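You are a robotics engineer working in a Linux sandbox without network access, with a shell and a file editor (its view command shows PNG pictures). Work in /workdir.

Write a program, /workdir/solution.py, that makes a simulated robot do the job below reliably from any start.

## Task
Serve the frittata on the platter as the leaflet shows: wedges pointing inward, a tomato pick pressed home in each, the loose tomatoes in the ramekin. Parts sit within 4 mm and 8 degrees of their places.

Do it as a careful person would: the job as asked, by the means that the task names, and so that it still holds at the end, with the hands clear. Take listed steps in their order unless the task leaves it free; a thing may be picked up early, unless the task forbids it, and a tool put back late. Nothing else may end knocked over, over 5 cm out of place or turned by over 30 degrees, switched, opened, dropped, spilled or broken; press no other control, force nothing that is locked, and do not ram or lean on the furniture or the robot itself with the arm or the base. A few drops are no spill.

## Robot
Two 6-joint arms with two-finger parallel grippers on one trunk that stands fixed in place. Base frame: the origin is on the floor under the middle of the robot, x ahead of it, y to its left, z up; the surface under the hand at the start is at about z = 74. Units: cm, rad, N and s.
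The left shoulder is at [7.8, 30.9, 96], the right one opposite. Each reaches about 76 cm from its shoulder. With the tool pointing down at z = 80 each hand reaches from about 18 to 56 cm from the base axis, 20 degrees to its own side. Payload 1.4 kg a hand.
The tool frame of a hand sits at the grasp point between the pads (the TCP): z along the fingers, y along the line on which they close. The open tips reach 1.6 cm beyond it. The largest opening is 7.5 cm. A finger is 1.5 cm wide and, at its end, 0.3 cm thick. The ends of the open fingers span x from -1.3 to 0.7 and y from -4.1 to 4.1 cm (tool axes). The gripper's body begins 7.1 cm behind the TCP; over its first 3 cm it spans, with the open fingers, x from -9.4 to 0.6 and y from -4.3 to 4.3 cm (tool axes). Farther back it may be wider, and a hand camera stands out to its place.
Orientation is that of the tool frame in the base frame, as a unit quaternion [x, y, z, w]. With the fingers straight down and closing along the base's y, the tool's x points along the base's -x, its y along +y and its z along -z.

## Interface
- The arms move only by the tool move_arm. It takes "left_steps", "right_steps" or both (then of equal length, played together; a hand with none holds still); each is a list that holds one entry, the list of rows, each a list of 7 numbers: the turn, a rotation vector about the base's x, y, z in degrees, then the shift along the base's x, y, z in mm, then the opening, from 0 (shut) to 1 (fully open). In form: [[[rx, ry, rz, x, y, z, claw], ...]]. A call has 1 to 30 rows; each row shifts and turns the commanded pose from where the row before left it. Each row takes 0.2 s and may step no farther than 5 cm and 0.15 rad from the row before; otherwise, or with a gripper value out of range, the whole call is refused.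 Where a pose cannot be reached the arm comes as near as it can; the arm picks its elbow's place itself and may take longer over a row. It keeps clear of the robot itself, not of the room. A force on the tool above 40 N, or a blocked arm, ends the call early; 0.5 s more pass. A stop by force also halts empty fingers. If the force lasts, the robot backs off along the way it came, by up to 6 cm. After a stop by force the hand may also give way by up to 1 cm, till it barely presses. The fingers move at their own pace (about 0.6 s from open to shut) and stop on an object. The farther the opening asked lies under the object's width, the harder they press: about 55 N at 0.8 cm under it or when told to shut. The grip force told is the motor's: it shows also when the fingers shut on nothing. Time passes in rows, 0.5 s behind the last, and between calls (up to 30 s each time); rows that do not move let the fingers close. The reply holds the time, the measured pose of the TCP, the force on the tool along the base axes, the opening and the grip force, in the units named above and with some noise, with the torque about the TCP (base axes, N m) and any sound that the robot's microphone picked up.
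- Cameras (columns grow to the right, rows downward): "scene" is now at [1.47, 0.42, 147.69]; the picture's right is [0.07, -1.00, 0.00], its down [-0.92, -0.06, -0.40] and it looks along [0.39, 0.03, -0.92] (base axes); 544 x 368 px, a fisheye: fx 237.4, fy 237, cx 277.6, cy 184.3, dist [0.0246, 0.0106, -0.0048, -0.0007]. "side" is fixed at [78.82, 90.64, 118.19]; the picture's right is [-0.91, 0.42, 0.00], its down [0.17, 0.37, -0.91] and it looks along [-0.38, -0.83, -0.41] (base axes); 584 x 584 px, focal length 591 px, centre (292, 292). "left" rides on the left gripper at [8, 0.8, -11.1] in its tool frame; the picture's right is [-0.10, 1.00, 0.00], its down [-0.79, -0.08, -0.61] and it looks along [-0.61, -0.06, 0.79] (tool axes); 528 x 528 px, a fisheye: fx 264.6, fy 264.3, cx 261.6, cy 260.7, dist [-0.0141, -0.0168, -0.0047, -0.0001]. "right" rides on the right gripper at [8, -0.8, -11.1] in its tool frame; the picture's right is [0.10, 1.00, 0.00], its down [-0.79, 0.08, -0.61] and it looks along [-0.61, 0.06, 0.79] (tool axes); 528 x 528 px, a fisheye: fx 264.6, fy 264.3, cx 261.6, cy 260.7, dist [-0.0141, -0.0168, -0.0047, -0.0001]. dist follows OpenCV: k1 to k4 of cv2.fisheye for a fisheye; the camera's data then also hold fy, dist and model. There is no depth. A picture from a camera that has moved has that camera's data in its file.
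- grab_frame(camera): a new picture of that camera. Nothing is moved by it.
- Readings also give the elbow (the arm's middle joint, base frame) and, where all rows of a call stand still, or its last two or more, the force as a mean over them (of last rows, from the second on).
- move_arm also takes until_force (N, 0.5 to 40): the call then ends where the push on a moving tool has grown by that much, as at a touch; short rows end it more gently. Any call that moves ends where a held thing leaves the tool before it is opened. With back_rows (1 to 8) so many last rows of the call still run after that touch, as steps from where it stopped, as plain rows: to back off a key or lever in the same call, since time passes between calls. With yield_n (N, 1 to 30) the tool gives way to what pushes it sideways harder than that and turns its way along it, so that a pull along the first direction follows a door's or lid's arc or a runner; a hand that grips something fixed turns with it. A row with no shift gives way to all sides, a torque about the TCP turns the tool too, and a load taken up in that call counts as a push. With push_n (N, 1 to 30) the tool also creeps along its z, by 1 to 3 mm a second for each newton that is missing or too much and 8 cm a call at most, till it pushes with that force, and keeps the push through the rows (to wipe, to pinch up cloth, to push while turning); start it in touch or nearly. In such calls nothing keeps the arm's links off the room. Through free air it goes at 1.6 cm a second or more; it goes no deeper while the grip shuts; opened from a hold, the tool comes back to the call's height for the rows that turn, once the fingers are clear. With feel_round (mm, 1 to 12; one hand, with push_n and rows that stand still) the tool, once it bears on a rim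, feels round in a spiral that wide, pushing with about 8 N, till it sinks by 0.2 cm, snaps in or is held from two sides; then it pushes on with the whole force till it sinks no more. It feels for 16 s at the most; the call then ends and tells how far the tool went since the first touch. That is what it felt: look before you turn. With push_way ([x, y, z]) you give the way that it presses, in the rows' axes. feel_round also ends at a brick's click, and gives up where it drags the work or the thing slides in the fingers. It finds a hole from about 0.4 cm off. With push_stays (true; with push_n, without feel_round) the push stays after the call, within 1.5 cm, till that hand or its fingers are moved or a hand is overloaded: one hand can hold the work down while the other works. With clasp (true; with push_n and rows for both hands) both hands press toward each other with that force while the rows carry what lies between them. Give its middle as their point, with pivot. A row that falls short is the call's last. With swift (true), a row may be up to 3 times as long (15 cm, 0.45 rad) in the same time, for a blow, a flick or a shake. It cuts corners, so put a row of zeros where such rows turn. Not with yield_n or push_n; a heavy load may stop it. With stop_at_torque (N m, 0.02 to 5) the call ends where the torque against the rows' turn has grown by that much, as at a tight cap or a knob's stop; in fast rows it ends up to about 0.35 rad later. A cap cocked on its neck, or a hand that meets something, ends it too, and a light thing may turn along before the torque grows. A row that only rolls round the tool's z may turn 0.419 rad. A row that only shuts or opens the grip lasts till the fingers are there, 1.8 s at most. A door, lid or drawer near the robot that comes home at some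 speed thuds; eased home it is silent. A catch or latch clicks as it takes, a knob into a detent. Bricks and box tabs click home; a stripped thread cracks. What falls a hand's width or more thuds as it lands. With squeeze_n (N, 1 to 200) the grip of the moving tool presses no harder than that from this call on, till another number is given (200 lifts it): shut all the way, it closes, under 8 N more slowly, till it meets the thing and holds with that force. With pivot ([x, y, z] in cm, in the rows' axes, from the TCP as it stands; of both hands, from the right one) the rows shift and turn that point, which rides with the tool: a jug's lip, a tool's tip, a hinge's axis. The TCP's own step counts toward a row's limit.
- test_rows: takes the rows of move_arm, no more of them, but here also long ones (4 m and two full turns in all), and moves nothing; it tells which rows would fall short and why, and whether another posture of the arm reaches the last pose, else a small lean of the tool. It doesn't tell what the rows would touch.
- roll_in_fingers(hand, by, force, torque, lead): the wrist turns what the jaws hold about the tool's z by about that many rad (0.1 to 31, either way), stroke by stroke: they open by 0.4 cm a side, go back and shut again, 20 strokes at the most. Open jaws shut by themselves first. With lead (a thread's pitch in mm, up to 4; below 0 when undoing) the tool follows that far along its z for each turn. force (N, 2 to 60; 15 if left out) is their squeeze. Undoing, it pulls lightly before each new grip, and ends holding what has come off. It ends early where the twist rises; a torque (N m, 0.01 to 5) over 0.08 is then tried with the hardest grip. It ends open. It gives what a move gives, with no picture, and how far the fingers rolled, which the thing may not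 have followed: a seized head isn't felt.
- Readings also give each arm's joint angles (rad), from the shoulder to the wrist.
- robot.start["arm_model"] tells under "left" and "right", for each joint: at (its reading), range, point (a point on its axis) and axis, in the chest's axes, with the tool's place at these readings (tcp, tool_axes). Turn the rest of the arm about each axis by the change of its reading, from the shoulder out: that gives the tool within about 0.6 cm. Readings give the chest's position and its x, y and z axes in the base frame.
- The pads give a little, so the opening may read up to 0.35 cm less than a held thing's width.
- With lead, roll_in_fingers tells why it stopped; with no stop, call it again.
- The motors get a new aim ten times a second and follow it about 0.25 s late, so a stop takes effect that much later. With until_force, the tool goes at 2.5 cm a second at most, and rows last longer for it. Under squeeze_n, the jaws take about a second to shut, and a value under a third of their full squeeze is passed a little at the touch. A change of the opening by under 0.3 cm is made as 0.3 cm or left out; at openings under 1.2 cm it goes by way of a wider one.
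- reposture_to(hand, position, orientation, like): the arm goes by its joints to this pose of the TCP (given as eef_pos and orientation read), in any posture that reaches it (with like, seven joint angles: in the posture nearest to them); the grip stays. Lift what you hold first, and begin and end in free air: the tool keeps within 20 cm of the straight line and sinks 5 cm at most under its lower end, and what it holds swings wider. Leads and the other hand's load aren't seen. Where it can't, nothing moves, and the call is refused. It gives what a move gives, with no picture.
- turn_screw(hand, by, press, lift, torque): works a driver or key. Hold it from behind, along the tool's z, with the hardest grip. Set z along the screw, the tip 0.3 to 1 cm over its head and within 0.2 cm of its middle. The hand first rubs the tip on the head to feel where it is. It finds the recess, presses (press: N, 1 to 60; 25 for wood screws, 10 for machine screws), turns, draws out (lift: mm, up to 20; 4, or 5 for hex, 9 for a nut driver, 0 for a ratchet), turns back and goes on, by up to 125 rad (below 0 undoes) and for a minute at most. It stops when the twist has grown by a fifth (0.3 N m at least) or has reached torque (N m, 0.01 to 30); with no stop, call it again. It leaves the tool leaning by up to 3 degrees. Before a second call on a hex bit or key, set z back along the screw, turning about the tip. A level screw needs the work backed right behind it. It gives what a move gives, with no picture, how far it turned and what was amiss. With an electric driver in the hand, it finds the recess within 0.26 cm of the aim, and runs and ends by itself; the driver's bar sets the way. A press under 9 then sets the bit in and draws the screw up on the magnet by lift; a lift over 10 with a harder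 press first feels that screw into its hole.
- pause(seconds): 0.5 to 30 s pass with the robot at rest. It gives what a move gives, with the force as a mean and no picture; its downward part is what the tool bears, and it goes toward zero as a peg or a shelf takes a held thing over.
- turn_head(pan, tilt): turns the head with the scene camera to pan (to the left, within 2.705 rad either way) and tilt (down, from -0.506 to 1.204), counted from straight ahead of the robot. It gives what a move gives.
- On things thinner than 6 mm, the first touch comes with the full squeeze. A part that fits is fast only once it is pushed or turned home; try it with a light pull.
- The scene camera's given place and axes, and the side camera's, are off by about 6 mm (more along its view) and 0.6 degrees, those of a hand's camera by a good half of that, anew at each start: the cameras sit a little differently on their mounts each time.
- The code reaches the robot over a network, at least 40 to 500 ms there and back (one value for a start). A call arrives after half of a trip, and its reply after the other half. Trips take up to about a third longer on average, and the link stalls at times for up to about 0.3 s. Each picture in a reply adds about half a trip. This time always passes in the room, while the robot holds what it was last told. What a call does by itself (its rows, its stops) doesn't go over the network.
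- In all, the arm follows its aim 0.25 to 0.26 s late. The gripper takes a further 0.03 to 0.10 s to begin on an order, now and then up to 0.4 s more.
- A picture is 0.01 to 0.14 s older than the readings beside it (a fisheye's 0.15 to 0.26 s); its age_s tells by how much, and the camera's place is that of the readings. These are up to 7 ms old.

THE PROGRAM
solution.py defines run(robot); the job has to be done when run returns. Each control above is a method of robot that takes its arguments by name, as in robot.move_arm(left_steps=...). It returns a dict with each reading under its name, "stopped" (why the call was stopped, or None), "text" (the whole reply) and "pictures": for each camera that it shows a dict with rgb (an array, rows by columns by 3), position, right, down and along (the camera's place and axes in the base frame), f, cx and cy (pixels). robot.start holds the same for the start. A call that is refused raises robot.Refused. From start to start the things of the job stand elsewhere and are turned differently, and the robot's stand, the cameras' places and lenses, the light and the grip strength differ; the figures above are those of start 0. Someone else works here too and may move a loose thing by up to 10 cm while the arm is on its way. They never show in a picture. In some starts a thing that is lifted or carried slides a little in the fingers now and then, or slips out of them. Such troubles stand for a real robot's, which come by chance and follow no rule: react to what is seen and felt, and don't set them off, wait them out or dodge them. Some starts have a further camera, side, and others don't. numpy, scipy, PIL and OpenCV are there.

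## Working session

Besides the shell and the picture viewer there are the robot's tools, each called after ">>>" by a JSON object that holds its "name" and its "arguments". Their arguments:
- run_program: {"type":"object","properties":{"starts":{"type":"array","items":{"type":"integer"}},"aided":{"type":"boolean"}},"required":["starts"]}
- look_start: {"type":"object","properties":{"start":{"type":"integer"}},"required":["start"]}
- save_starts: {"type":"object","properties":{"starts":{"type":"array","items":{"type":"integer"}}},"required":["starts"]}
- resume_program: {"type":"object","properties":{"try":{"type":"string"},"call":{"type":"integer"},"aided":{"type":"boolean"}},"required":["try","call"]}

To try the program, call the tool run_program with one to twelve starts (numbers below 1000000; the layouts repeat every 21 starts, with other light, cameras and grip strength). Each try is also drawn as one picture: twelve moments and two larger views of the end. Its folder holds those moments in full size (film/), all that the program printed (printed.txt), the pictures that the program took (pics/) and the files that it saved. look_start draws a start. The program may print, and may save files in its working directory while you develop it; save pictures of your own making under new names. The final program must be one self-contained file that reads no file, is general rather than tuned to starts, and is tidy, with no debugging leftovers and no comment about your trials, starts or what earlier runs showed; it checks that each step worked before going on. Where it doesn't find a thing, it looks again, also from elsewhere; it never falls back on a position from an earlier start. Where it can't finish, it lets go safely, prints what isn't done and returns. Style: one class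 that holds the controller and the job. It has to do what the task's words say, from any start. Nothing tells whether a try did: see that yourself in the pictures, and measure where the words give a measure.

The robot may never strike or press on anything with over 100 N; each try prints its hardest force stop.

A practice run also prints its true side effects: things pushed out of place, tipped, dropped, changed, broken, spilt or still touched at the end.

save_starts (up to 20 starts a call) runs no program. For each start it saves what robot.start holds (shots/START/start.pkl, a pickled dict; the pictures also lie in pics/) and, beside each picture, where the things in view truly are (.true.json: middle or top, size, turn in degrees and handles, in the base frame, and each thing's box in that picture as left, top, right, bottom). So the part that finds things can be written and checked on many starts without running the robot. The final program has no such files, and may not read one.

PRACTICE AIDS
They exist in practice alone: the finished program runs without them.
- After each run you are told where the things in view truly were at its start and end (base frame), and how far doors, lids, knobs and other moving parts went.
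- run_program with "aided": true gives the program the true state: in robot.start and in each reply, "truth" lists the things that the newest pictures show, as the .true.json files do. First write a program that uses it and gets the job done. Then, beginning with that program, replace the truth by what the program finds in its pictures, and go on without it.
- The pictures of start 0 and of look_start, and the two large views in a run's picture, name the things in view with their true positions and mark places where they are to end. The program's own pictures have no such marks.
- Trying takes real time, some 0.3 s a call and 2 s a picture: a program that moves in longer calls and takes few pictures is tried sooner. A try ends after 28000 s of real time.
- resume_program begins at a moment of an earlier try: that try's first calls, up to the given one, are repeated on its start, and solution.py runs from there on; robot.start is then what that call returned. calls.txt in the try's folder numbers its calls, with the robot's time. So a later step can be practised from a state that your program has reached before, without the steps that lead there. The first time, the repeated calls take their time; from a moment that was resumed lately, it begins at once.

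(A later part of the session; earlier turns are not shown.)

```bash
cd /workdir; cat src/g_handle.py
```

```text
    # ------------------------------------------------------------ handling things

    def take_up(self, grasp):
        """Looks at the thing from above its grasp, goes down, grips it and lifts it."""
        arm, thing, planned = grasp.arm, grasp.thing, grasp.thing.pose
        arm.claw, thing.tries = grasp.gap / FULL_GAP, thing.tries + 1
        self.hover(arm, grasp.tool)
        self.observe(arm, [thing], [thing])
        tool = shifted(grasp.tool, pos(thing.pose) - pos(planned))
        if norm(twist_to(planned, thing.pose) * [5, 5, 5, 1, 1, 1]) > 1.2:
            self.inspect(arm, thing)
            raise RuntimeError("the %s has shifted" % thing.kind)
        self.descend(arm, tool)
        self.fingers([arm], 0, GENTLY if grasp.width > 1 else FIRMLY)
        if abs(arm.gap - grasp.width) > 0.2 + 0.2 * grasp.width:
            self.fingers([arm], grasp.gap)
            self.rise(arm)
            self.lose(thing)
            raise RuntimeError("the grip on the %s failed" % thing.kind)
        self.observe(arm, [thing], [thing], 12, felt=True)
        arm.load, arm.held, arm.grip, thing.home = thing, centred(arm, thing, inverse(true_pose(arm)) @ thing.pose), arm.gap, False
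        self.scene.things, thing.origin = but(self.scene.things, thing), thing.pose
        self.rise(arm)

    def choose_release(self, arm, places):
        arm.load.pose = true_pose(arm) @ arm.held
        release = plan_release(self.scene, arm, places())
        if release is None:
            raise RuntimeError("the %s cannot be set down as it is held" % arm.load.kind)
        return release

    def set_down(self, arm, places, focus=()):
        """Sets what the hand holds on the best of the places, which a function lists, and looks where it came to lie."""
        thing = arm.load
        for _ in range(3):
            release = self.choose_release(arm, places)
            if norm(twist_to(true_pose(arm), raised(arm, release.frame @ inverse(arm.held), HOVER)) * [6, 6, 6, 1, 1, 1]) < 2:
                break
            self.hover(arm, release.frame @ inverse(arm.held))
            self.observe(arm, focus)
        local = inverse(self.platter.pose) @ release.frame

        def goal(height):
            return raised(arm, self.platter.pose @ local @ inverse(arm.held), height)

        self.line(arm, goal(1.5))
        if focus:
            self.observe(arm, focus)
        self.settle(arm, goal(0.6), 0.15, pos(arm.held), 2)
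        self.line(arm, goal(-0.1), touching=True)
        self.settle(arm, goal(-0.1), 0.15, pos(arm.held), 3, touching=True)
        self.let_go(arm, release.gap)
        thing.pose = shifted(thing.pose, -fall(thing) * UP)
        if among(self.platter, focus):
            self.inspect(arm, thing)
        else:
            self.observe(arm, [*focus, thing], [thing], 12)

    def let_go(self, arm, gap):
        arm.load.pose = true_pose(arm) @ arm.held
        self.scene.things.append(arm.load)
        arm.load = None
        self.fingers([arm], gap)
        self.rise(arm)

    def lay_aside(self, arm, user):
        """Lays what the hand holds where it is handy for the arm that is to use it, or else where it was."""
        def places():
            spare = spare_places(self.scene, arm, user, arm.load, 30)
            return choice(np.vstack([spare.frames, [arm.load.origin]]), np.r_[spare.costs, 150])

        arm.load.laid_aside, arm.load.tries = True, arm.load.tries - 1
        self.set_down(arm, places)

    def shove(self, arm, wedge, push):
        arm.claw = 0.0
        self.hover(arm, push.start)
        self.observe(arm, [wedge], [wedge])
        self.descend(arm, push.start)
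        self.line(arm, push.end, 0.4, touching=True)
        self.line(arm, shifted(true_pose(arm), 0.8 * unit(pos(push.start) - pos(push.end)) + 0.5 * UP), touching=True)
        self.rise(arm)
        wedge.pose = push.after
        self.lose(wedge)

    def slide_platter(self, goal):
        """Pinches the rim and draws the platter to a place."""
        way, planned = (goal - pos(self.platter.pose)) * [1, 1, 0], pos(self.platter.pose)
        pinches = [pinch for pinch in (plan_slide(self.scene, arm, self.platter, way) for arm in self.arms) if pinch]
        if not pinches:
            raise RuntimeError("the platter's rim cannot be reached")
        pinch = min(pinches, key=lambda pinch: pinch.cost)
        arm, pinch.arm.claw = pinch.arm, RIM_GAP / FULL_GAP
        self.hover(arm, pinch.tool)
        self.observe(arm, [self.platter], [self.platter])
        if norm(pos(self.platter.pose) - planned) > 1:
            raise RuntimeError("the platter has shifted")
        self.descend(arm, shifted(pinch.tool, pos(self.platter.pose) - planned - 0.15 * UP))
        self.fingers([arm], 0, 30)
        start, frame, gone = true_pose(arm), self.platter.pose, 0.0
        try:
            for _ in range(int(norm(way) / 2.5) + 4):
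                # Steps are added to the command, so that the soft joints keep the load that they have taken up.
                step = joint_angles(arm, shifted(start, min(gone + 2.5, norm(way)) * unit(way) - 0.2 * UP)) - true_angles(arm)
                if not 0.15 < arm.gap < 1.4 or not self.send([arm], [arm.command + np.outer(steady(10), step)]):
                    raise RuntimeError("the hand is not on the rim")
                gone = (apply(true_pose(arm), FINGERTIP) - apply(start, FINGERTIP)) @ unit(way)
                self.move_platter(shifted(frame, gone * unit(way)))
                if gone > norm(way) - 0.4:
                    break
        finally:
            self.relax([arm])
            self.fingers([arm], RIM_GAP)
            self.rise(arm)
            self.observe(arm, [self.platter], [self.platter])

    def pivot(self, arm):
        """While one hand holds a pick lightly by its tomato, a fingertip of the other swings its stick downward."""
        helper = self.other(arm)
        tool, rotation = plan_pivot(self.scene, arm, helper)
        self.park(helper)
        self.travel(arm, joint_angles(arm, tool))

        def pegs(angles, backs):
            return joint_angles(helper, peg_poses(true_pose(arm), arm.held, rotation, angles, backs))

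        helper.claw, aim = 0.0, TIP_ANGLE
        self.travel(helper, pegs(tip_angle(arm.held) + deg(30), 7)[0], meeting=True)
        self.sight_pick(arm)
        for _ in range(3):
            side = np.sign(tip_angle(arm.held) - TIP_ANGLE)
            first, last = tip_angle(arm.held) + side * deg(32), aim + side * deg(6)
            self.swing(helper, pegs(first, 2.5)[0])
            self.follow([helper], [np.vstack([pegs(first, [1.6, 0.8, 0.2]), pegs(first + eased(16) * (last - first), 0)])], touching=True)
            self.follow([helper], [pegs(last + side * deg(14), [0, 0, 1, 2.5, 4.5, 6, 7])], touching=True)
            self.fingers([arm], 0, FIRMLY)
            self.sight_pick(arm)
            if abs(tip_angle(arm.held) - TIP_ANGLE) < deg(10):
                return self.park(helper)
            aim -= np.clip(tip_angle(arm.held) - TIP_ANGLE, -0.25, 0.25)
            self.fingers([arm], 0, GENTLY)
        raise RuntimeError("the pick does not turn in the fingers")

    def press(self, arm, force):
        """Adds a downward push at the tip of the held pick; the joints give way as far as it loads them."""
        give = jacobian(arm, arm.reading, apply(arm.held, PICK_TIP))[:3].T @ (-force * UP) / STIFFNESS
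        return self.send([arm], [[arm.command + give * step for step in (0.25, 0.5, 0.75, 1, 1, 1)]])

    def enter_hole(self, arm, wedge):
        """Lowers the tip of the held pick into the hole.

        Where it stalls, it is tried a little nearer and farther. The hole's funnel draws the wedge toward
        a tip that is off, which tells where to aim.
        """
        def goal(height):
            upright = turn_between(rot(true_pose(arm)) @ arm.held[:3, 2], UP) @ rot(true_pose(arm))
            return placed(upright, pos(arm.held), apply(wedge.pose, PICK_SEAT) + height * UP + aim + offset * polar(heading(upright[:, 2])))

        aim = np.zeros(3)
        for offset in (0, -0.2, 0.3, -0.5, 0.6, -0.2, 0.2):
            hole = apply(wedge.pose, HOLE)
            self.line(arm, goal(2.8), touching=True)
            self.observe(arm, [wedge], [wedge])
            aim = np.clip(aim + bool(offset) * (hole - apply(wedge.pose, HOLE)) * [1, 1, 0], -0.4, 0.4)
            self.settle(arm, goal(2.5), 0.1, apply(arm.held, PICK_TIP))
            self.line(arm, goal(0.7), 0.4, touching=True)
            if apply(true_pose(arm), pos(arm.held))[2] < apply(wedge.pose, PICK_SEAT)[2] + 1.3:
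                return self.line(arm, goal(-0.1), touching=True)
            self.line(arm, shifted(true_pose(arm), 1.5 * UP), touching=True)
        raise RuntimeError("the pick missed the hole")

    def pierce(self, arm, wedge):
        """Leads the held pick into the hole of a wedge and presses it home."""
        release = self.choose_release(arm, lambda: pick_places(wedge, arm.held))
        self.hover(arm, shifted(release.frame @ inverse(arm.held), 1.5 * UP))
        self.observe(arm, [wedge], [wedge])
        self.enter_hole(arm, wedge)
        for _ in range(7):
            self.press(arm, 5)
            if "snap" in self.reply["text"] or self.reply["stopped"]:
                break
        snapped = "snap" in self.reply["text"]
        self.relax([arm])
        if not snapped:
            raise RuntimeError("the pick did not go home")
        wedge.pose = shifted(wedge.pose, (apply(true_pose(arm), pos(arm.held)) - apply(wedge.pose, PICK_SEAT)) * [1, 1, 0])
        arm.load, wedge.parts, wedge.home = None, PIERCED_WEDGE, False
        self.true_up(arm, wedge)
        self.fingers([arm], release.gap)
        self.rise(arm)
        self.inspect(arm, wedge)

    def true_up(self, arm, wedge):
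        """Drags a wedge to the middle of its slot by its pick, which the hand holds."""
        for _ in range(2):
            self.observe(arm, [wedge], [wedge], 12, felt=True)
            slot, held = nearest_slot(self.platter, wedge), inverse(true_pose(arm)) @ wedge.pose
            lack = twist_to(wedge.pose, slot) * [0, 0, 1, 1, 1, 0]
            if norm(lack * [0, 0, 2, 1, 1, 0]) < 0.18:
                return
            self.settle(arm, shifted(nudged(wedge.pose, lack), -0.15 * UP) @ inverse(held), 0.1, pos(held), 2, touching=True)
            wedge.pose = nudged(wedge.pose, twist_to(wedge.pose, true_pose(arm) @ held) * [0, 0, 1, 1, 1, 0])
```

```bash
cd /workdir; cat src/h_job.py src/z_run.py
```

```text
    # ------------------------------------------------------------ the job

    def best_grasp(self, arm, things, places, limit):
        """A good grasp on one of the things, the nearest first; `places` tells for each where it is to go."""
        options = []
        for thing in things:
            grasp = plan_grasp(self.scene, arm, thing, places(thing), limit)
            if grasp:
                grasp.cost += 1.5 * thing.tries
                options.append(grasp)
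                if grasp.cost < 1.5:
                    break
        return min(options, key=lambda grasp: grasp.cost, default=None)

    def fetch(self, arm, kind, places):
        """Takes up a thing of this kind; where none can be taken as it lies, makes one handier and returns nothing."""
        things = sorted(self.all(kind, home=False), key=lambda thing: norm(pos(thing.pose) - pos(self.platter.pose)))
        things = self.strays(kind)[:1] or things
        grasp = self.best_grasp(arm, [thing for thing in things if not on_its_side(thing)], lambda thing: places, 7)
        if grasp is None:
            return self.make_handy(arm, things)
        self.take_up(grasp)
        return grasp.thing

    def make_handy(self, user, things):
        """Moves one of the things to a free place near the arm that is to use it, or else gives one a push."""
        for thing in things:
            if on_its_side(thing) and thing.laid_aside:
                return self.topple(user, thing)
        options = []
        for arm in (user, self.other(user)):
            if all(grasp.cost > 3 for grasp in options):
                options += filter(None, [self.best_grasp(arm, things, lambda thing: spare_places(self.scene, arm, user, thing), 20)])
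        if options:
            grasp = min(options, key=lambda grasp: grasp.cost)
            self.take_up(grasp)
            return self.lay_aside(grasp.arm, user)
        for thing in things:
            if on_its_side(thing):
                return self.topple(user, thing)
            push = plan_shove(self.scene, user, thing) if thing.kind == "wedge" else None
            if push:
                return self.shove(user, thing, push)
        raise RuntimeError("no %s can be reached" % things[0].kind)

    def topple(self, arm, wedge):
        """Finds the face of a wedge that has the hole, and pushes the wedge over so that this face is up."""
        faces, views = [wedge.pose, wedge.pose @ pose(about(0, np.pi), np.zeros(3))], []
        for face in faces:
            self.travel(arm, viewpoint(self.scene, arm, apply(face, HOLE), (), unit(face[:3, 2] + 0.6 * UP), (4, 7)))
            views.append(self.look(arm))
        self.refit(views, [wedge], [wedge])
        faces = [make_thing("wedge", wedge.pose @ pose(about(0, angle), np.zeros(3))) for angle in FLIPS]
        wedge.pose = max(faces, key=lambda face: hole_depth(views, face, but(self.scene.things, wedge))).pose
        push = plan_shove(self.scene, arm, wedge)
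        if push is None:
            raise RuntimeError("a wedge cannot be pushed off its side")
        self.shove(arm, wedge, push)

    def clear(self, things):
        """Lays one of these things aside; tells whether there was any."""
        for thing in things:
            if thing.tries < 4:
                thing.tries += 1
                self.make_handy(self.left if thing.kind == "wedge" else self.right, [thing])
                return True
        return False

    def bring_platter(self, goal):
        """Takes one step toward having the platter at a place."""
        lane = np.linspace(pos(self.platter.pose), goal, 12)
        beside = [thing for thing in self.all(*ORDER) if not rides(self.platter, thing)]
        if not self.clear(thing for thing in beside if in_the_way(thing, lane)):
            self.slide_platter(goal)
            for thing in beside:
                if rim_gap(thing, lane) < 0.3:
                    self.lose(thing)

    def strays(self, *kinds):
        """The things of these kinds that lie on or against the platter, but not in their place."""
        return [thing for thing in self.all(*kinds, home=False) if rim_gap(thing, pos(self.platter.pose)) < 0.3]

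    def serve(self, kind):
        if not -6 < self.platter.pose[0, 3] - self.scene.lane[-1, 0] < 2.5:
            self.bring_platter(self.scene.lane[-1])
        elif not self.clear(self.strays(*ORDER[ORDER.index(kind) + 1:])):
            getattr(self, "serve_" + kind)()

    def serve_ramekin(self):
        if self.fetch(self.right, "ramekin", ramekin_places(self.platter)):
            self.set_down(self.right, lambda: ramekin_places(self.platter), [self.platter])

    def serve_tomato(self):
        ramekin = self.all("ramekin", home=True)[0]
        if self.fetch(self.right, "tomato", None):
            self.set_down(self.right, lambda: tomato_places(self.right, self.platter, ramekin, self.all("tomato")), [ramekin])

    def serve_wedge(self):
        """Fills the slot in which a wedge lies amiss, or else the farthest empty one."""
        spots, strays = pos(slots(self.platter)), self.strays("wedge")[:1]
        costs = norm(spots - pos(strays[0].pose)) if strays else -norm(spots - self.left.base)
        for wedge in but(self.all("wedge"), *strays):
            costs[distance_to(wedge, spots) < 2.2] = np.inf

        def places():
            return choice(slots(self.platter)[[costs.argmin()]])

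        if np.isinf(costs.min()):
            self.make_handy(self.left, strays)
        elif self.fetch(self.left, "wedge", places()):
            self.set_down(self.left, places, [self.platter])

    def bare_wedges(self):
        return [wedge for wedge in self.all("wedge", home=True) if not pierced(wedge)]

    def serve_pick(self):
        arm = self.right
        wedge = max(self.bare_wedges(), key=lambda wedge: norm(pos(wedge.pose) - arm.base))
        if self.fetch(arm, "pick", None):
            self.pivot(arm)
            self.pierce(arm, wedge)

    def take_stock(self):
        """Marks what is in its place; a thing is set anew for less than would undo that mark."""
        for pick, wedge in itertools.product(self.all("pick"), self.all("wedge")):
            if norm(pos(pick.pose) - apply(wedge.pose, PICK_SEAT)) < 0.3:
                self.scene.things, wedge.parts = but(self.scene.things, pick), PIERCED_WEDGE
        for kind in ORDER:
            for thing in self.all(kind):
                thing.home = in_place(self.scene.things, self.platter, thing, 0.2 + 0.04 * thing.tries + 0.12 * thing.home)

    def search(self, kind):
        self.searches[kind] += 1
        self.survey()

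    def check(self):
        self.inspect(self.right, self.platter, 3)
        self.checked = True

    def next_step(self):
        """The name of the first thing that is still to be done and has not failed too often, and the method for it."""
        self.take_stock()
        ready = {"ramekin": True, "tomato": self.all("ramekin", home=True), "wedge": True, "pick": self.bare_wedges()}
        for kind in ORDER:
            if ready[kind] and self.failures[kind] < PATIENCE:
                if self.all(kind, home=False):
                    return kind, lambda: self.serve(kind)
                if missing(self.scene.things, kind) and self.searches[kind] < 2:
                    return kind, lambda: self.search(kind)
        return (None, None) if self.checked or self.failures["check"] >= PATIENCE else ("check", self.check)

    def recover(self):
        """Frees the hands after a step went wrong, and looks for whatever got lost."""
        for arm in self.arms:
            if arm.load and arm.gap < 0.4 * arm.grip:
                self.lose_load(arm)
            if not arm.load and arm.claw == 0 and arm.gap > 0.1:
                self.fingers([arm], arm.gap + 1.4)
            if clearance(self.scene, arm, true_angles(arm)[None], arm.gap, load_points(arm))[0] < 1.5:
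                self.rise(arm)
        for arm in self.arms:
            if arm.load:
                self.lay_aside(arm, arm)
        while self.lost:
            thing = self.lost.pop()
            if missing(self.scene.things, thing.kind):
                self.seek(thing)

    def step(self):
        """Does the next step; tells whether there was one."""
        name = "recovery"
        try:
            if self.failures[name] < PATIENCE and (self.troubled or self.lost):
                self.recover()
            self.troubled = False
            name, action = (None, None) if any(arm.load for arm in self.arms) else self.next_step()
            if name:
                self.checked = False
                action()
        except (RuntimeError, ValueError, self.robot.Refused) as trouble:
            print("trying again:", trouble)
            self.failures[name] += 1
            self.troubled = True
        return name is not None

    def begin(self):
        self.survey()
        self.scene.lane = np.linspace(pos(self.platter.pose), workplace(self.scene, self.arms, self.platter), 12)

    def withdraw(self, arm):
        """Lowers and lets go of whatever the hand still holds, and takes the hand away."""
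        try:
            if arm.load:
                height = apply(true_pose(arm), load_points(arm))[:, 2].min() - TABLE
                self.line(arm, shifted(true_pose(arm), -height * UP), touching=True)
                self.let_go(arm, arm.gap + 1.5)
            self.park(arm)
        except (RuntimeError, self.robot.Refused) as trouble:
            print("the %s hand is not clear: %s" % (arm.name, trouble))

    def report(self):
        served = Counter(thing.kind for thing in self.all(*ORDER, home=True))
        served["pick"] = sum(map(pierced, self.scene.things))
        undone = ["%s (%d of %d)" % (kind, COUNTS[kind] - served[kind], COUNTS[kind]) for kind in ORDER if served[kind] < COUNTS[kind]]
        print("not in place: " + ", ".join(undone) if undone else "the frittata is served")

    def do_job(self):
        try:
            self.begin()
            for _ in range(MOST_STEPS):
                if not self.step():
                    break
        except (RuntimeError, self.robot.Refused) as trouble:
            print("giving up:", trouble)
        for arm in self.arms:
            self.withdraw(arm)
        self.report()


def run(robot):
    FrittataServer(robot).do_job()
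```

```bash
cd /workdir; sed -n 368,405p src/a_geometry.py; cat src/b_wfind.py
```

```text
    return tool_pose(arm, true_angles(arm))


def hand_parts(tool, gap):
    fingers = [(part, tool @ pose(np.eye(3), [0, side * gap / 2, 0])) for side, part in FINGER_PARTS]
    return fingers + [(part, tool) for part in PALM_PARTS]


def link_spheres(arm, q):
    """Centres and radii of spheres that fill the arm's links."""
    shoulder, elbow, end, wrist, _ = skeleton(arm, q)
    spans = [(shoulder, elbow, (0.4, 0.6, 0.8, 1.0), 5.0), (elbow, end, (0.2, 0.4, 0.6, 0.8), 4.8), (end, wrist, (0, 0.6), 4.2)]
    return (np.stack([a + t * (b - a) for a, b, steps, _ in spans for t in steps], -2),
            np.array([radius for _, _, steps, radius in spans for _ in steps]))


def arm_spheres(arm, q):
    """A coarse hull of a whole arm, to keep the two arms apart."""
    links, radii = link_spheres(arm, q)
    hand = [[-4.4, 0, -14], [-4.2, 0, -7], [-1, 0, -1], [7, 0, -12]]
    return np.concatenate([links, apply(tool_pose(arm, q), hand)], -2), np.r_[radii, 5, 7.5, 5, 4]


def distance_to(thing, points):
    """Signed distance from points to a thing, good up to a few cm."""
    local = apply(inverse(thing.pose), points)
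    if thing.kind in SECTIONS:
        flat, out = np.c_[norm(local[:, :2]), local[:, 2]], []
        for r0, z0, r1, z1, thick in SECTIONS[thing.kind]:
            offset, span = flat - [r0, z0], np.array([r1 - r0, z1 - z0])
            out.append(norm(offset - np.outer(np.clip(offset @ span / (span @ span), 0, 1), span)) - thick)
        if thing.kind == "platter":
            aside = flat[:, 0] * np.sin(wrap(heading(local), SECTOR))
            out.append(norm(np.c_[aside, flat[:, 0] - np.clip(flat[:, 0], 4, 14), np.maximum(flat[:, 1] - 0.95, 0)]) - 0.25)
        return np.min(out, 0)
    return np.min([norm(local - part.middle) - part.radius if part.radius
                   else (local @ part.planes[:, :3].T + part.planes[:, 3]).max(1) for part in thing.parts], 0)



# ---------------------------------------------------------------- finding things

CELL = 0.4
MAP = np.stack(np.meshgrid(np.arange(20, 90, CELL), np.arange(-64, 74, CELL), [TABLE], indexing="ij"), -1)[:, :, 0]
COUNTS = {"platter": 1, "board": 1, "holder": 1, "tray": 1, "ramekin": 1, "tomato": 4, "wedge": 6, "pick": 6}
FIXTURES = ("platter", "board", "holder", "tray")
# The heights above the table at which the origin of a thing lies when it rests flat.
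RESTS = {"ramekin": (0, FLOOR), "tomato": (1.19, 1.19 + FLOOR, 1.59 + FLOOR), "pick": (1.19,), "wedge": (1.3, 1.3 + FLOOR, 2.5)}
LEAST_MATCH = {"wedge": 0.72, "tomato": 0.7, "ramekin": 0.6}
ON_ITS_SIDE = about(0, np.pi / 2) @ about(2, deg(15.6))
YAWS = about(2, deg(np.arange(0, 360, 10)))
# How a kind is searched for: the levels at which the views are merged, the heights of its origin, its rotations.
SEARCHES = {
    "platter": ((1.0,), (0,), YAWS[:1]), "ramekin": ((1.0, 2.6), (0,), YAWS[:1]), "board": ((1.1,), (0,), YAWS[:18]),
    "holder": ((2.3,), (0,), YAWS[:18]), "tray": ((0.5,), (0,), YAWS[:18]),
    "tomato": ((1.2, 2.0, 2.8, 3.6), (1.2, 2.0, 2.8), YAWS[:1]),
    "wedge": ((0.7, 1.9, 3.1, 4.3), (1.3, 2.5), np.concatenate([YAWS, YAWS @ ON_ITS_SIDE])),
}


def tie(thing, tilt, yaw, aside, height, anchor=None):
    """Says how well the pose of a thing is known."""
    thing.anchor = thing.pose if anchor is None else anchor
    thing.hold = np.diag(np.array([tilt, tilt, yaw, aside, aside, height]) ** -2.0)
    return thing


def make_thing(kind, frame):
    thing = Record(kind=kind, parts=SHAPES[kind], pose=frame, match=0.0, shown=0, due=0, sides=0, home=False, tries=0, laid_aside=False)
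    return tie(thing, *{"wedge": (0.2, 0.3, 2, 0.8), "pick": (0.3, 0.3, 2, 0.8), "tomato": (0.01, 0.01, 2, 0.8),
                        "ramekin": (0.03, 0.01, 2, 0.4)}.get(kind, (0.002, 0.2, 3, 0.02)))


def let_rest(thing, height=0.8):
    """Ties a thing to the surface under it if it seems to lie flat on it, and else loosely to its height."""
    rests = TABLE + np.array(RESTS.get(thing.kind, [0]))
    rest = rests[np.argmin(np.abs(rests - thing.pose[2, 3]))]
    rolls = thing.kind in ("tomato", "pick")
    if thing.kind == "pick":
        # Its knob lies on the table at the lowest.
        axis, slope = thing.pose[:3, 2], -0.26 - 0.3 * max(thing.pose[2, 3] - rests[0], 0)
        if axis[2] < slope:
            thing.pose = pose(turn_between(axis, polar(heading(axis)) + slope * UP) @ rot(thing.pose), pos(thing.pose))
    tilt, yaw = {"tomato": (0.001, 0.001), "ramekin": (0.05, 0.001), "platter": (0.05, 0.001)}.get(thing.kind, (0.3, 0.3))
    near = abs(rest - max(thing.pose[2, 3], rests[0])) < (0.4 if thing.kind == "ramekin" else 0.22)
    if near and (rolls or thing.pose[2, 2] > np.cos(deg(4))):
        level = rot(thing.pose) if rolls else about(2, heading(thing.pose[:3, 0]))
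        return tie(thing, tilt if rolls else 0.003, yaw, 2, 0.03, pose(level, [*thing.pose[:2, 3], rest]))
    return tie(thing, tilt, yaw, 2, height)


def fall(thing):
    """How far a tomato falls when it is let go; all else is set down."""
    rests = TABLE + np.array(RESTS["tomato"])
    return thing.pose[2, 3] - rests[rests < thing.pose[2, 3] + 0.3].max(initial=rests[0]) if thing.kind == "tomato" else 0


def table_colour(views):
    """The colour of the table in one camera; most of the near half of the map is bare."""
    colours = []
    for view in views:
        pixels, seen = in_sight(view, MAP[5:105:3, 50:290:3])
        colours.append(sample(view.colour, pixels[seen]))
    return np.median(np.concatenate(colours), 0)


def shares(views, points, tint, blockers=()):
    """The share of the views that show a tint at each point; near and steep views count most."""
    total, weights = 0, 1e-4
    for view in views:
        pixels, seen = in_sight(view, points, blockers)
        away, colour = points - pos(view.eye), sample(view.colour, pixels) - view.arm.table
        weight = seen * (np.abs(away[..., 2]) + 2) / norm(away) ** 2
        total, weights = total + weight * np.interp(colour @ TINTS[tint], RAMPS[tint], (0, 1)), weights + weight
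    return total / weights


def likely_poses(layers, kind, rotations, heights):
    """Poses at which a shape fills a volume of shares, with little around it: clusters of rivals, best first."""
    part = SHAPES[kind][0]
    steps = CELL * np.arange(-int(part.size / CELL) - 4, int(part.size / CELL) + 5)
    patch = np.stack(np.meshgrid(steps, steps, [0], indexing="ij"), -1)[:, :, 0]
    frames, scores = [], []
    for rotation, height in itertools.product(rotations, heights):
        local = np.array([patch + (level - height) * UP for level in layers]) @ rotation
        depth = (local @ part.planes[:, :3].T + part.planes[:, 3]).max(-1)
        inside, around = (depth < 0) & (depth > -3), (depth > 0.2) & (depth < 1.3)
        around &= (np.array(list(layers)) > height + (part.points @ rotation[2]).min())[:, None, None]
        if inside.any():
            kernels = inside / inside.sum() - 0.8 * around / around.sum()
            scores.append(sum(cv2.filter2D(share, -1, kernel, borderType=cv2.BORDER_CONSTANT) for share, kernel in zip(layers.values(), kernels)))
            frames.append(pose(rotation, height * UP))
    scores, frames = np.array(scores), np.array(frames)
    best = scores.max(0)
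    tops = np.argwhere((best == ndimage.maximum_filter(best, 7)) & (best > 0.1))
    clusters = []
    for i, j in sorted(tops, key=lambda top: -best[tuple(top)]):
        window = np.s_[max(i - 5, 0):i + 6, max(j - 5, 0):j + 6]
        local = scores[:, window[0], window[1]].reshape(len(frames), -1)
        rivals = []
        for k in np.argsort(-local.max(1)):
            frame = shifted(frames[k], MAP[window].reshape(-1, 3)[local[k].argmax()])
            if local[k].max() < 0.75 * best[i, j] or len(rivals) == 4:
                break
            if all(norm(twist_to(frame, rival) * [2, 2, 2, 0.6, 0.6, 1]) > 1 for rival in rivals):
                rivals.append(frame)
        clusters.append(rivals)
    return clusters


def pick_through(views, centre, blockers=()):
    """The pose of a pick with its tomato here that best explains the green around it, and how green that is."""
    yaw, rise = grid(deg(np.arange(0, 360, 10)), deg([-90, -65, -40, -15, 10, 35, 60, 90]))
    frames = pose(about(2, yaw) @ about(1, np.pi / 2 - rise), centre)
    slices = apply(frames, np.vstack([ring(1.1, -1.55, 12), ring(0.5, -1.8, 4)]))
    green = shares(views, slices, "green", [*blockers, (SHAPES["tomato"][0], frames[0])]).mean(-1)
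    return frames[green.argmax()], green.max()


def fitted(views, kind, frames, others):
    """The thing that fits the views best, from these first guesses at its pose."""
    rivals = []
    for frame in frames:
        rivals.append(make_thing(kind, frame))
        if kind in FIXTURES:
            adjust(views, rivals[-1:], (6, 4), others, reach=24)
        adjust(views, rivals[-1:], (4, 2, 1.2), others, reach=6)
        if rivals[-1].match > 0.8:
            break
    return max(rivals, key=lambda thing: thing.match * thing.shown ** 0.25)


def candidates(views, kind):
    """Clusters of poses at which the views suggest a thing of this kind."""
    levels, heights, rotations = SEARCHES[kind]
    layers = {level: shares(views, MAP + level * UP, SHAPES[kind][0].tint).astype(np.float32) for level in levels}
    return likely_poses(layers, kind, rotations, heights)


def find_things(views, known):
    """The things in the views that are not among the known ones."""
    things = list(known)
    for kinds in (("ramekin",), ("wedge",), ("board",), ("holder",), ("tray",), ("tomato", "pick")):
        clusters = candidates(views, kinds[0]) if any(missing(things, kind) for kind in kinds) else []
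        for rivals in clusters[:40]:
            if any(missing(things, kind) for kind in kinds) and not taken(things, kinds[0], rivals[0]):
                thing = fitted(views, kinds[0], rivals, things)
                if "pick" in kinds:
                    frame, green = pick_through(views, pos(thing.pose), parts_of(things))
                    thing = fitted(views, "pick", [frame], things) if green > 0.35 else thing
                if missing(things, thing.kind) and plausible(views, thing, things):
                    things.append(let_rest(thing))
    return things[len(known):]


def missing(things, kind):
    return COUNTS[kind] - sum(thing.kind == kind or (kind == "pick" and pierced(thing)) for thing in things)


def taken(things, kind, frame):
    """Whether a thing of this kind would lie in one of the things."""
    middle = apply(frame, [SHAPES[kind][0].middle])
    size, round_thing = SHAPES[kind][0].size, kind in ("tomato", "pick")
    return any(distance_to(thing, middle)[0] < (0.9 if round_thing else 0.2)
               or (thing.kind == kind and norm(pos(thing.pose) - pos(frame)) < 0.6 * size)
               for thing in things if round_thing or thing.kind not in ("tomato", "pick"))


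def plausible(views, thing, others):
    """Whether a fitted thing lies on the edges, is filled with its tint and has a place of its own."""
    part = thing.parts[0]
    inner = apply(thing.pose, part.middle + 0.75 * (part.points - part.middle))
    filled = shares(views, inner, part.tint, parts_of(others)).mean() if thing.kind in ("wedge", "tomato") else 1
    return (thing.match > LEAST_MATCH.get(thing.kind, 0.5) and thing.sides > 1 and filled > 0.55
            and -0.5 < apply(thing.pose, part.points)[:, 2].min() - TABLE < 4 and not taken(others, thing.kind, thing.pose))


def align_ribs(views, platter, others):
    """Turns the model of the platter onto its ribs, which show as light strips between dark lines. Faint ones tell only of a large turn."""
    turns = deg(np.arange(-31, 31.1, 0.5))
    rib, radius = grid(np.arange(6) * SECTOR, np.arange(6.0, 13.5))
    tops, aside = radius[:, None] * polar(turns[:, None] + rib) + 1.2 * UP, 0.4 * polar(turns[:, None] + rib + np.pi / 2)
    contrast = 0
    for view in views:
        pixels, seen = in_sight(view, apply(platter.pose, np.array([tops, tops + aside, tops - aside])), parts_of(others))
        middle, left, right = sample(view.colour, pixels)[..., 2]
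        contrast += (np.clip(2 * np.minimum(middle - left, middle - right), -0.1, 0.4) * seen.all(0)).sum(1)
    (found,), (strength,) = peaks(contrast[None], turns)
    if strength > 3 or (strength > 1 and abs(found) > deg(4.5)):
        platter.pose = platter.pose @ pose(about(2, found), np.zeros(3))


def hole_depth(views, wedge, others):
    """How much darker than its surroundings the spot of the hole is on the wedge's top; 0 if no view shows it."""
    spots = HOLE + np.vstack([[0, 0, 0], ring(0.13, 0, 6)])[:, None] + np.vstack([[0, 0, 0], ring(0.55, 0, 8)])
    total, weights = 0, 0.02
    for view in views:
        pixels, seen = in_sight(view, apply(wedge.pose, spots), parts_of(others))
        light, away = sample(view.colour, pixels)[..., 2], pos(view.eye) - apply(wedge.pose, HOLE)
        weight = seen.all() * max(unit(away) @ wedge.pose[:3, 2] - 0.25, 0) * (20 / norm(away)) ** 2
        total, weights = total + weight * (np.percentile(light[:, 1:], 25, axis=1) - light[:, 0]).max(), weights + weight
    return total / weights


def among(thing, things):
    return any(thing is other for other in things)


def but(things, *left_out):
    return [thing for thing in things if not among(thing, left_out)]


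def hold_still(thing, loose, leeway=0.1):
    """Ties a thing to its pose, so that a single view moves it across the line of sight but not along it."""
    if loose:
        return let_rest(thing, min(4 * leeway, 0.8))
    if thing.kind in FIXTURES:
        return tie(thing, 0.001, 0.001, leeway, 0.01, let_rest(thing).anchor)
    return tie(thing, 0.2 * leeway, 0.2 * leeway, leeway, 0.05)


def make_out(views, things, arms):
    """Adds what the views show to the things; the better the things are known, the better the arms' flaws are."""
    if missing(things, "platter"):
        for rivals in candidates(views, "platter")[:1]:
            things.insert(0, make_thing("platter", rivals[0]))
    adjust(views, things[:1], (6, 4, 2.5, 1.5), things[1:], reach=30, arms=arms)
    for _ in range(4):
        new = find_things(views, things)
        things += new
        rough = [thing for thing in things if thing.kind in FIXTURES[1:]]
        for widths in (2, 1.2, 1), (1,):
            adjust(views, [let_rest(thing) for thing in but(things, *rough)], widths, rough, arms=arms)
        adjust(views, rough, (3, 2, 1.2), but(things, *rough), reach=6)
        if not new or not any(missing(things, kind) for kind in COUNTS):
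            break


def vanished(thing, things):
    """Whether the last fit of a known thing had it in sight and did not find it, or found one of the others."""
    if thing.kind not in FIXTURES and taken(but(things, thing), thing.kind, thing.pose):
        return True
    return thing.due > 16 and thing.match < 0.6 * LEAST_MATCH.get(thing.kind, 0.6)


def clearly_seen(thing):
    return thing.shown > 14 and thing.match > 0.8 * LEAST_MATCH.get(thing.kind, 0.6)


def still_there(views, things):
    """Those of the things that the views show where they were."""
    for thing in things:
        adjust(views, [hold_still(thing, not thing.home)], (3, 1.5), but(things, thing), reach=6)
    return [thing for thing in things if not vanished(thing, things)]
```

```bash
cd /workdir; cat dev/wrap_dev.py; cat lg.sh rs.sh mk.sh; ls runs | tail -12
```

```text
import pickle, copy, os, json, time, glob, traceback, sys
np.set_printoptions(precision=2, suppress=True, linewidth=220)
DBG = None
def dbg(*a):
    print(*a, file=DBG, flush=True)
class Counting:
    def __init__(s, robot, n): s.r, s.n, s.start, s.Refused, s.truth, s.clock = robot, n, robot.start, robot.Refused, [], 0
    def __getattr__(s, name):
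        f = getattr(s.r, name)
        def call(**k):
            r = f(**k); s.n += 1; s.clock = r.get("clock", s.clock)
            if r.get("truth"): s.truth = r["truth"]
            for ln in r["text"].split("\n"):
                if name != "grab_frame" and not ln.startswith(('clock', 'left_', 'right_', 'chest', 'head pan', 'left joints allow', 'right joints allow', 'stops so far')): dbg('   TEXT', s.n, ln[:200])
            return r
        return call
def yawd(T): return round(float(np.degrees(heading(T[:3, 0]))), 1)
class Dev(FrittataServer):
    def say(s, *a): dbg('[%d %.0fs]' % (s.robot.n, s.robot.clock), *a)
    def truth_of(s, t):
        m = [u for u in s.robot.truth if u['name'].split()[-1] == t.kind]
        if not m: return ''
        u = min(m, key=lambda u: norm(np.array(u['centre']) - pos(t.pose)))
        return 'true %s %s/%s' % (u['centre'], u['yaw'], u['tilt'])
    def overlay(s, view, tag):
        k = 1.5; im = cv2.resize((255 * (view.rgb[..., ::-1] / 255.) ** .75).astype(np.uint8), None, fx=k, fy=k, interpolation=cv2.INTER_CUBIC)
        for t in s.scene.things + [a.load for a in s.arms if a.load]:
            for part in t.parts:
                P, _ = outline(part, apply(inverse(t.pose), pos(view.eye)))
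                for p in project(view, apply(t.pose, P))[::2]: cv2.circle(im, tuple(np.int32((p.clip(-999, 2000) * k - .5) * 16)), 12, (255, 255, 0), -1, cv2.LINE_AA, 4)
        os.makedirs('ov', exist_ok=True); cv2.imwrite('ov/%04d_%s.jpg' % (s.robot.n, tag), im)
    def observe(s, arm, focus=(), loose=(), *a, **k):
        before = [t.pose for t in focus]; held = arm.held; s.seen = None
        state = copy.deepcopy(dict(arms=s.arms, things=s.scene.things, focus=focus, loose=loose, platter=s.platter))
        try: return super().observe(arm, focus, loose, *a, **k)
        finally:
            v = s.seen; s.overlay(v, arm.name[0])
            os.makedirs('obs', exist_ok=True); pickle.dump((state, arm.name, s.pic, s.robot.truth), open('obs/%04d.pkl' % s.robot.n, 'wb'))
            s.say('  obs', arm.name[0], 'slack', v.slack * 1e3, *['| %s %s %s d%s m%.2f/%d %s' % (t.kind, pos(t.pose), yawd(t.pose), twist_to(b, t.pose) * [57, 57, 57, 1, 1, 1], t.match, t.due, s.truth_of(t)) for t, b in zip(focus, before)],
                  *(['| HELD %s at %s d%s m%.2f/%d b%.0f %s' % (pos(arm.held), pos(true_pose(arm) @ arm.held), twist_to(held, arm.held) * [57, 57, 57, 1, 1, 1], arm.load.match, arm.load.due, np.degrees(tip_angle(arm.held)), s.truth_of(arm.load))] if arm.load else []))
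    def inspect(s, arm, thing, *a):
        b = thing.pose; s.views = []
        try: super().inspect(arm, thing, *a)
        finally:
            for i, v in enumerate(s.views): s.overlay(v, 'i%d' % i)
            L = inverse(s.platter.pose) @ thing.pose; k = (np.floor(heading(pos(L)) / SECTOR) + .5) * SECTOR
            s.say('  INSPECT', thing.kind, 'd', twist_to(b, thing.pose) * [57, 57, 57, 1, 1, 1], 'm%.2f/%d' % (thing.match, thing.due), 'local', pos(L) @ about(2, k) - [9.08, 0, 2.1] if thing.kind == 'wedge' else pos(L), '%.0f' % np.degrees(wrap(heading(L[:3, 0]) - k)), 'platter', pos(s.platter.pose), yawd(s.platter.pose), 'elev', [round(np.degrees(np.arcsin(unit(pos(v.eye) - pos(thing.pose))[2]))) for v in s.views]); s.views = []
    def sight_pick(s, arm):
        b = arm.held; s.views = []; s.pics = []; state = copy.deepcopy(dict(arms=s.arms, things=s.scene.things))
        try: super().sight_pick(arm)
        finally:
            arm.load.pose = s.views[0].tool @ arm.held; v = s.views[1]; v.slack = v.arm.slack; v.tool, v.eye = mounted(v, v.arm.flaws)
            for i, v in enumerate(s.views): s.overlay(v, 's%d' % i)
            os.makedirs('two', exist_ok=True); pickle.dump((state, s.pics, s.robot.truth), open('two/%04d.pkl' % s.robot.n, 'wb'))
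            s.say('  SIGHT', pos(arm.held), 'b%.0f->%.0f' % tuple(np.degrees([tip_angle(b), tip_angle(arm.held)])), 'y%.2f' % arm.held[1, 2], 'at', pos(arm.load.pose), 'tilt %.0f' % np.degrees(np.arccos(arm.load.pose[2, 2])), s.truth_of(arm.load), 'hs', v.slack * 1e3)
    def line(s, arm, goal, *a, **k):
        super().line(arm, goal, *a, **k)
        if arm.load and arm.load.kind == 'pick': s.say('  line lack', pos(goal @ arm.held) - pos(true_pose(arm) @ arm.held), s.reply[arm.name + '_ft_force'])
    def look(s, arm):
        s.pic = s.robot.grab_frame(camera=arm.name)["pictures"][arm.name]; s.pics = getattr(s, 'pics', [])[-4:] + [s.pic]; s.seen = make_view(s.pic, arm, s.other(arm)); arm.reading = s.seen.reading; s.views = getattr(s, 'views', [])[-4:] + [s.seen]; return s.seen
    def follow(s, arms, paths, touching=False, **k):
        pre = [dict(hand=a.name, n=s.robot.n, q0=a.reading, c0=a.command, w0=a.way, t0=true_angles(a), goal=np.array(p)[-1], rows=len(p), touching=touching) for a, p in zip(arms, paths)]
        try: super().follow(arms, paths, touching, **k)
        finally:
            with open('follow.pkl', 'ab') as f:
                for a, d in zip(arms, pre): pickle.dump(dict(d, q1=a.reading, c1=a.command, w1=a.way, t1=true_angles(a), F=s.reply[a.name + '_ft_force'], loads=joint_loads(a, a.reading)), f)
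    def send(s, arms, commands, **k):
        r = super().send(arms, commands, **k)
        if getattr(s, 'verbose', 0):
            a = arms[0]; J = jacobian(a, a.reading, FINGERTIP); dq = a.command - a.reading
            s.say('   send', a.name[0], apply(true_pose(a), FINGERTIP), 'dq', dq * 1e3, 'F', np.linalg.lstsq(J[:3].T, dq * STIFFNESS, rcond=None)[0], s.reply[a.name + '_ft_force'], a.gap)
        return r
    def settle(s, arm, goal, *a, **k):
        n = s.robot.n; super().settle(arm, goal, *a, **k); p = a[1] if len(a) > 1 else PAD; s.say('  settle', arm.name[0], s.robot.n - n, apply(goal, p) - apply(true_pose(arm), p))
    def fingers(s, arms, gap, squeeze=20):
        super().fingers(arms, gap, squeeze); s.say('  fingers %.1f' % gap, [(a.gap, s.reply[a.name + '_gripper_force']) for a in arms])
    def press(s, arm, force):
        r = super().press(arm, force); s.say('  press', s.reply[arm.name + '_ft_force'], apply(true_pose(arm), pos(arm.held))); return r
    def take_up(s, g):
        R = rot(g.tool) @ DOWNWARD; bank = np.arcsin(R[2, 1]); yaw = heading(R[:, 1]) - np.pi / 2; m = (about(2, yaw) @ about(0, bank)).T @ R
        s.say('TAKE', g.arm.name, g.thing.kind, pos(g.thing.pose), 'gap %.1f cost %.1f' % (g.gap, g.cost), 'ybt', np.degrees([wrap(yaw), bank, np.arctan2(m[2, 0], m[0, 0])]).round(), 'at', apply(inverse(g.thing.pose) @ g.tool, PAD)); super().take_up(g)
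    def choose_release(s, arm, places):
        r = super().choose_release(arm, places); s.say('  release', pos(r.frame), yawd(r.frame), 'gap %.1f cost %.1f' % (r.gap, r.cost)); return r
    def tr(s, tag=''):
        s.robot.grab_frame(camera='scene'); T = s.robot.truth; p = [u for u in T if 'platter' in u['name']][0]; a = np.radians(p['yaw'] + 90); out = []
        for u in T:
            d = np.array(u['centre']) - p['centre']
            if 'wedge' in u['name'] and norm(d[:2]) < 13:
                k = int(np.floor((heading(d) - a) / SECTOR)) % 6; mid = (k + .5) * SECTOR + a; out.append((k, *((d @ about(2, mid))[:2] - [9.08, 0]).round(1).tolist(), round(np.degrees(wrap(np.radians(u['yaw']) - mid)))))
        s.say('TR', tag, p['centre'], p['yaw'], sorted(out))
    def save(s):
        for a in s.arms: a.seen = None
        d = {k: v for k, v in vars(s).items() if k not in ('robot', 'seen', 'pic', 'reply', 'views', 'pics')}; d['scene'] = Record(things=s.scene.things, field=None, lane=s.scene.lane); d['reply'] = {k: v for k, v in s.reply.items() if k != 'pictures'}
        if getattr(s, 'field_id', None) != id(s.scene.field):
            s.field_id = id(s.scene.field); s.field_file = d['field_file'] = os.path.abspath('field%d.npy' % s.robot.n); np.save(s.field_file, s.scene.field.astype(np.float16))
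        os.makedirs('ck', exist_ok=True); pickle.dump((s.robot.n, d), open('ck/%04d.pkl' % s.robot.n, 'wb'))
for name in ('pivot', 'pierce', 'true_up', 'slide_platter', 'shove', 'topple', 'seek', 'survey', 'recover', 'lay_aside', 'set_down', 'park'):
    def make(name):
        def f(s, *a, **k):
            s.say(name.upper()); return getattr(FrittataServer, name)(s, *a, **k)
        return f
    setattr(Dev, name, make(name))
def run(robot):
    global DBG
    DBG = open('dbg.txt', 'w'); cfg = json.load(open('/workdir/dev/cfg.json')); t0 = time.time()
    if robot.start['clock'] > 0.5:
        n, d = pickle.load(open(cfg['resume'], 'rb')); s = Dev.__new__(Dev); vars(s).update(d); s.robot = Counting(robot, n)
        s.checked = False; s.searches = getattr(s, 'searches', Counter())
        s.scene.field = np.load(s.field_file).astype(np.float32); s.field_id = id(s.scene.field)
        for t in s.scene.things: t.parts = PIERCED_WEDGE if pierced(t) else SHAPES[t.kind]
        for a in s.arms: a.midlines = getattr(a, 'midlines', [0.0])
        for a in s.arms: a.rival = arm_spheres(s.other(a), joint_angles(s.other(a), HOME[s.other(a).name]))
        if n == 48: s.scene.lane = np.linspace(pos(s.platter.pose), workplace(s.scene, s.arms, s.platter), 12)
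    else:
        s = Dev(Counting(robot, 0)); s.begin(); s.say('found', {k: len(s.all(k)) for k in COUNTS}, pos(s.platter.pose), yawd(s.platter.pose), s.scene.lane[-1])
    import builtins; old = builtins.print
    def both(*a, **k):
        if 'file' not in k: s.say('PRINT', *a)
        old(*a, **k)
    globals()['print'] = both
    try:
        if cfg.get('script'): exec(open(cfg["script"]).read(), dict(globals(), s=s))
        else:
            for i in range(cfg.get('steps', 200)):
                s.save(); s.say('STEP', i, {k: len(s.all(k, home=True)) for k in ORDER}, sum(map(pierced, s.scene.things)), 'real %.0f' % (time.time() - t0))
                if not s.step(): break
                if sum(s.failures.values()) > cfg.get('fails', 99): break
            s.save(); [s.withdraw(a) for a in s.arms]; s.report(); s.tr('end')
        s.save()
    except Exception:
        dbg(traceback.format_exc()); old(traceback.format_exc()[-700:])
    old('calls', s.robot.n, [len(s.all(k, home=True)) for k in ORDER[:3]], sum(map(pierced, s.scene.things)), 'real %.0f' % (time.time() - t0))
#!/bin/bash
# lg.sh RUN [from call] [to call] [width]
f=$(ls -d /workdir/runs/$1*/dbg.txt | tail -1)
sed 's/slack \[[^]]*\]//; s/  */ /g; s/\[ /[/g; s/ \]/]/g' $f | awk -v a=${2:-0} -v b=${3:-99999} '{ if (match($0,/^\[[0-9]+/)) n=substr($0,2,RLENGTH-1)+0; if (n>=a && n<=b) print }' | cut -c1-${4:-330}
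#!/bin/bash
# rs.sh RUN CALL [steps] [fails] [script]
cd /workdir; f=$(ls -d runs/$1*/ck/$(printf %04d $2).pkl); echo "{\"resume\":\"/workdir/$f\",\"steps\":${3:-200},\"fails\":${4:-2},\"script\":\"$5\"}" > dev/cfg.json; cat dev/cfg.json; ./mk.sh dev
#!/bin/bash
# mk.sh [wrapper]: builds lib.py (no run) and solution.py
cd /workdir; cat src/[a-y]_*.py > dev/lib.py
if [ -n "$1" ]; then cat dev/lib.py dev/wrap_$1.py > solution.py; else cat dev/lib.py src/z_run.py > solution.py; fi
python -c "import ast;ast.parse(open('solution.py').read())"; wc -l solution.py
026_start8
027_start8
028_start8
029_start8
030_start8
031_start18
031_start8
032_start18
033_start18
033_start5
034_start10
034_start14
```

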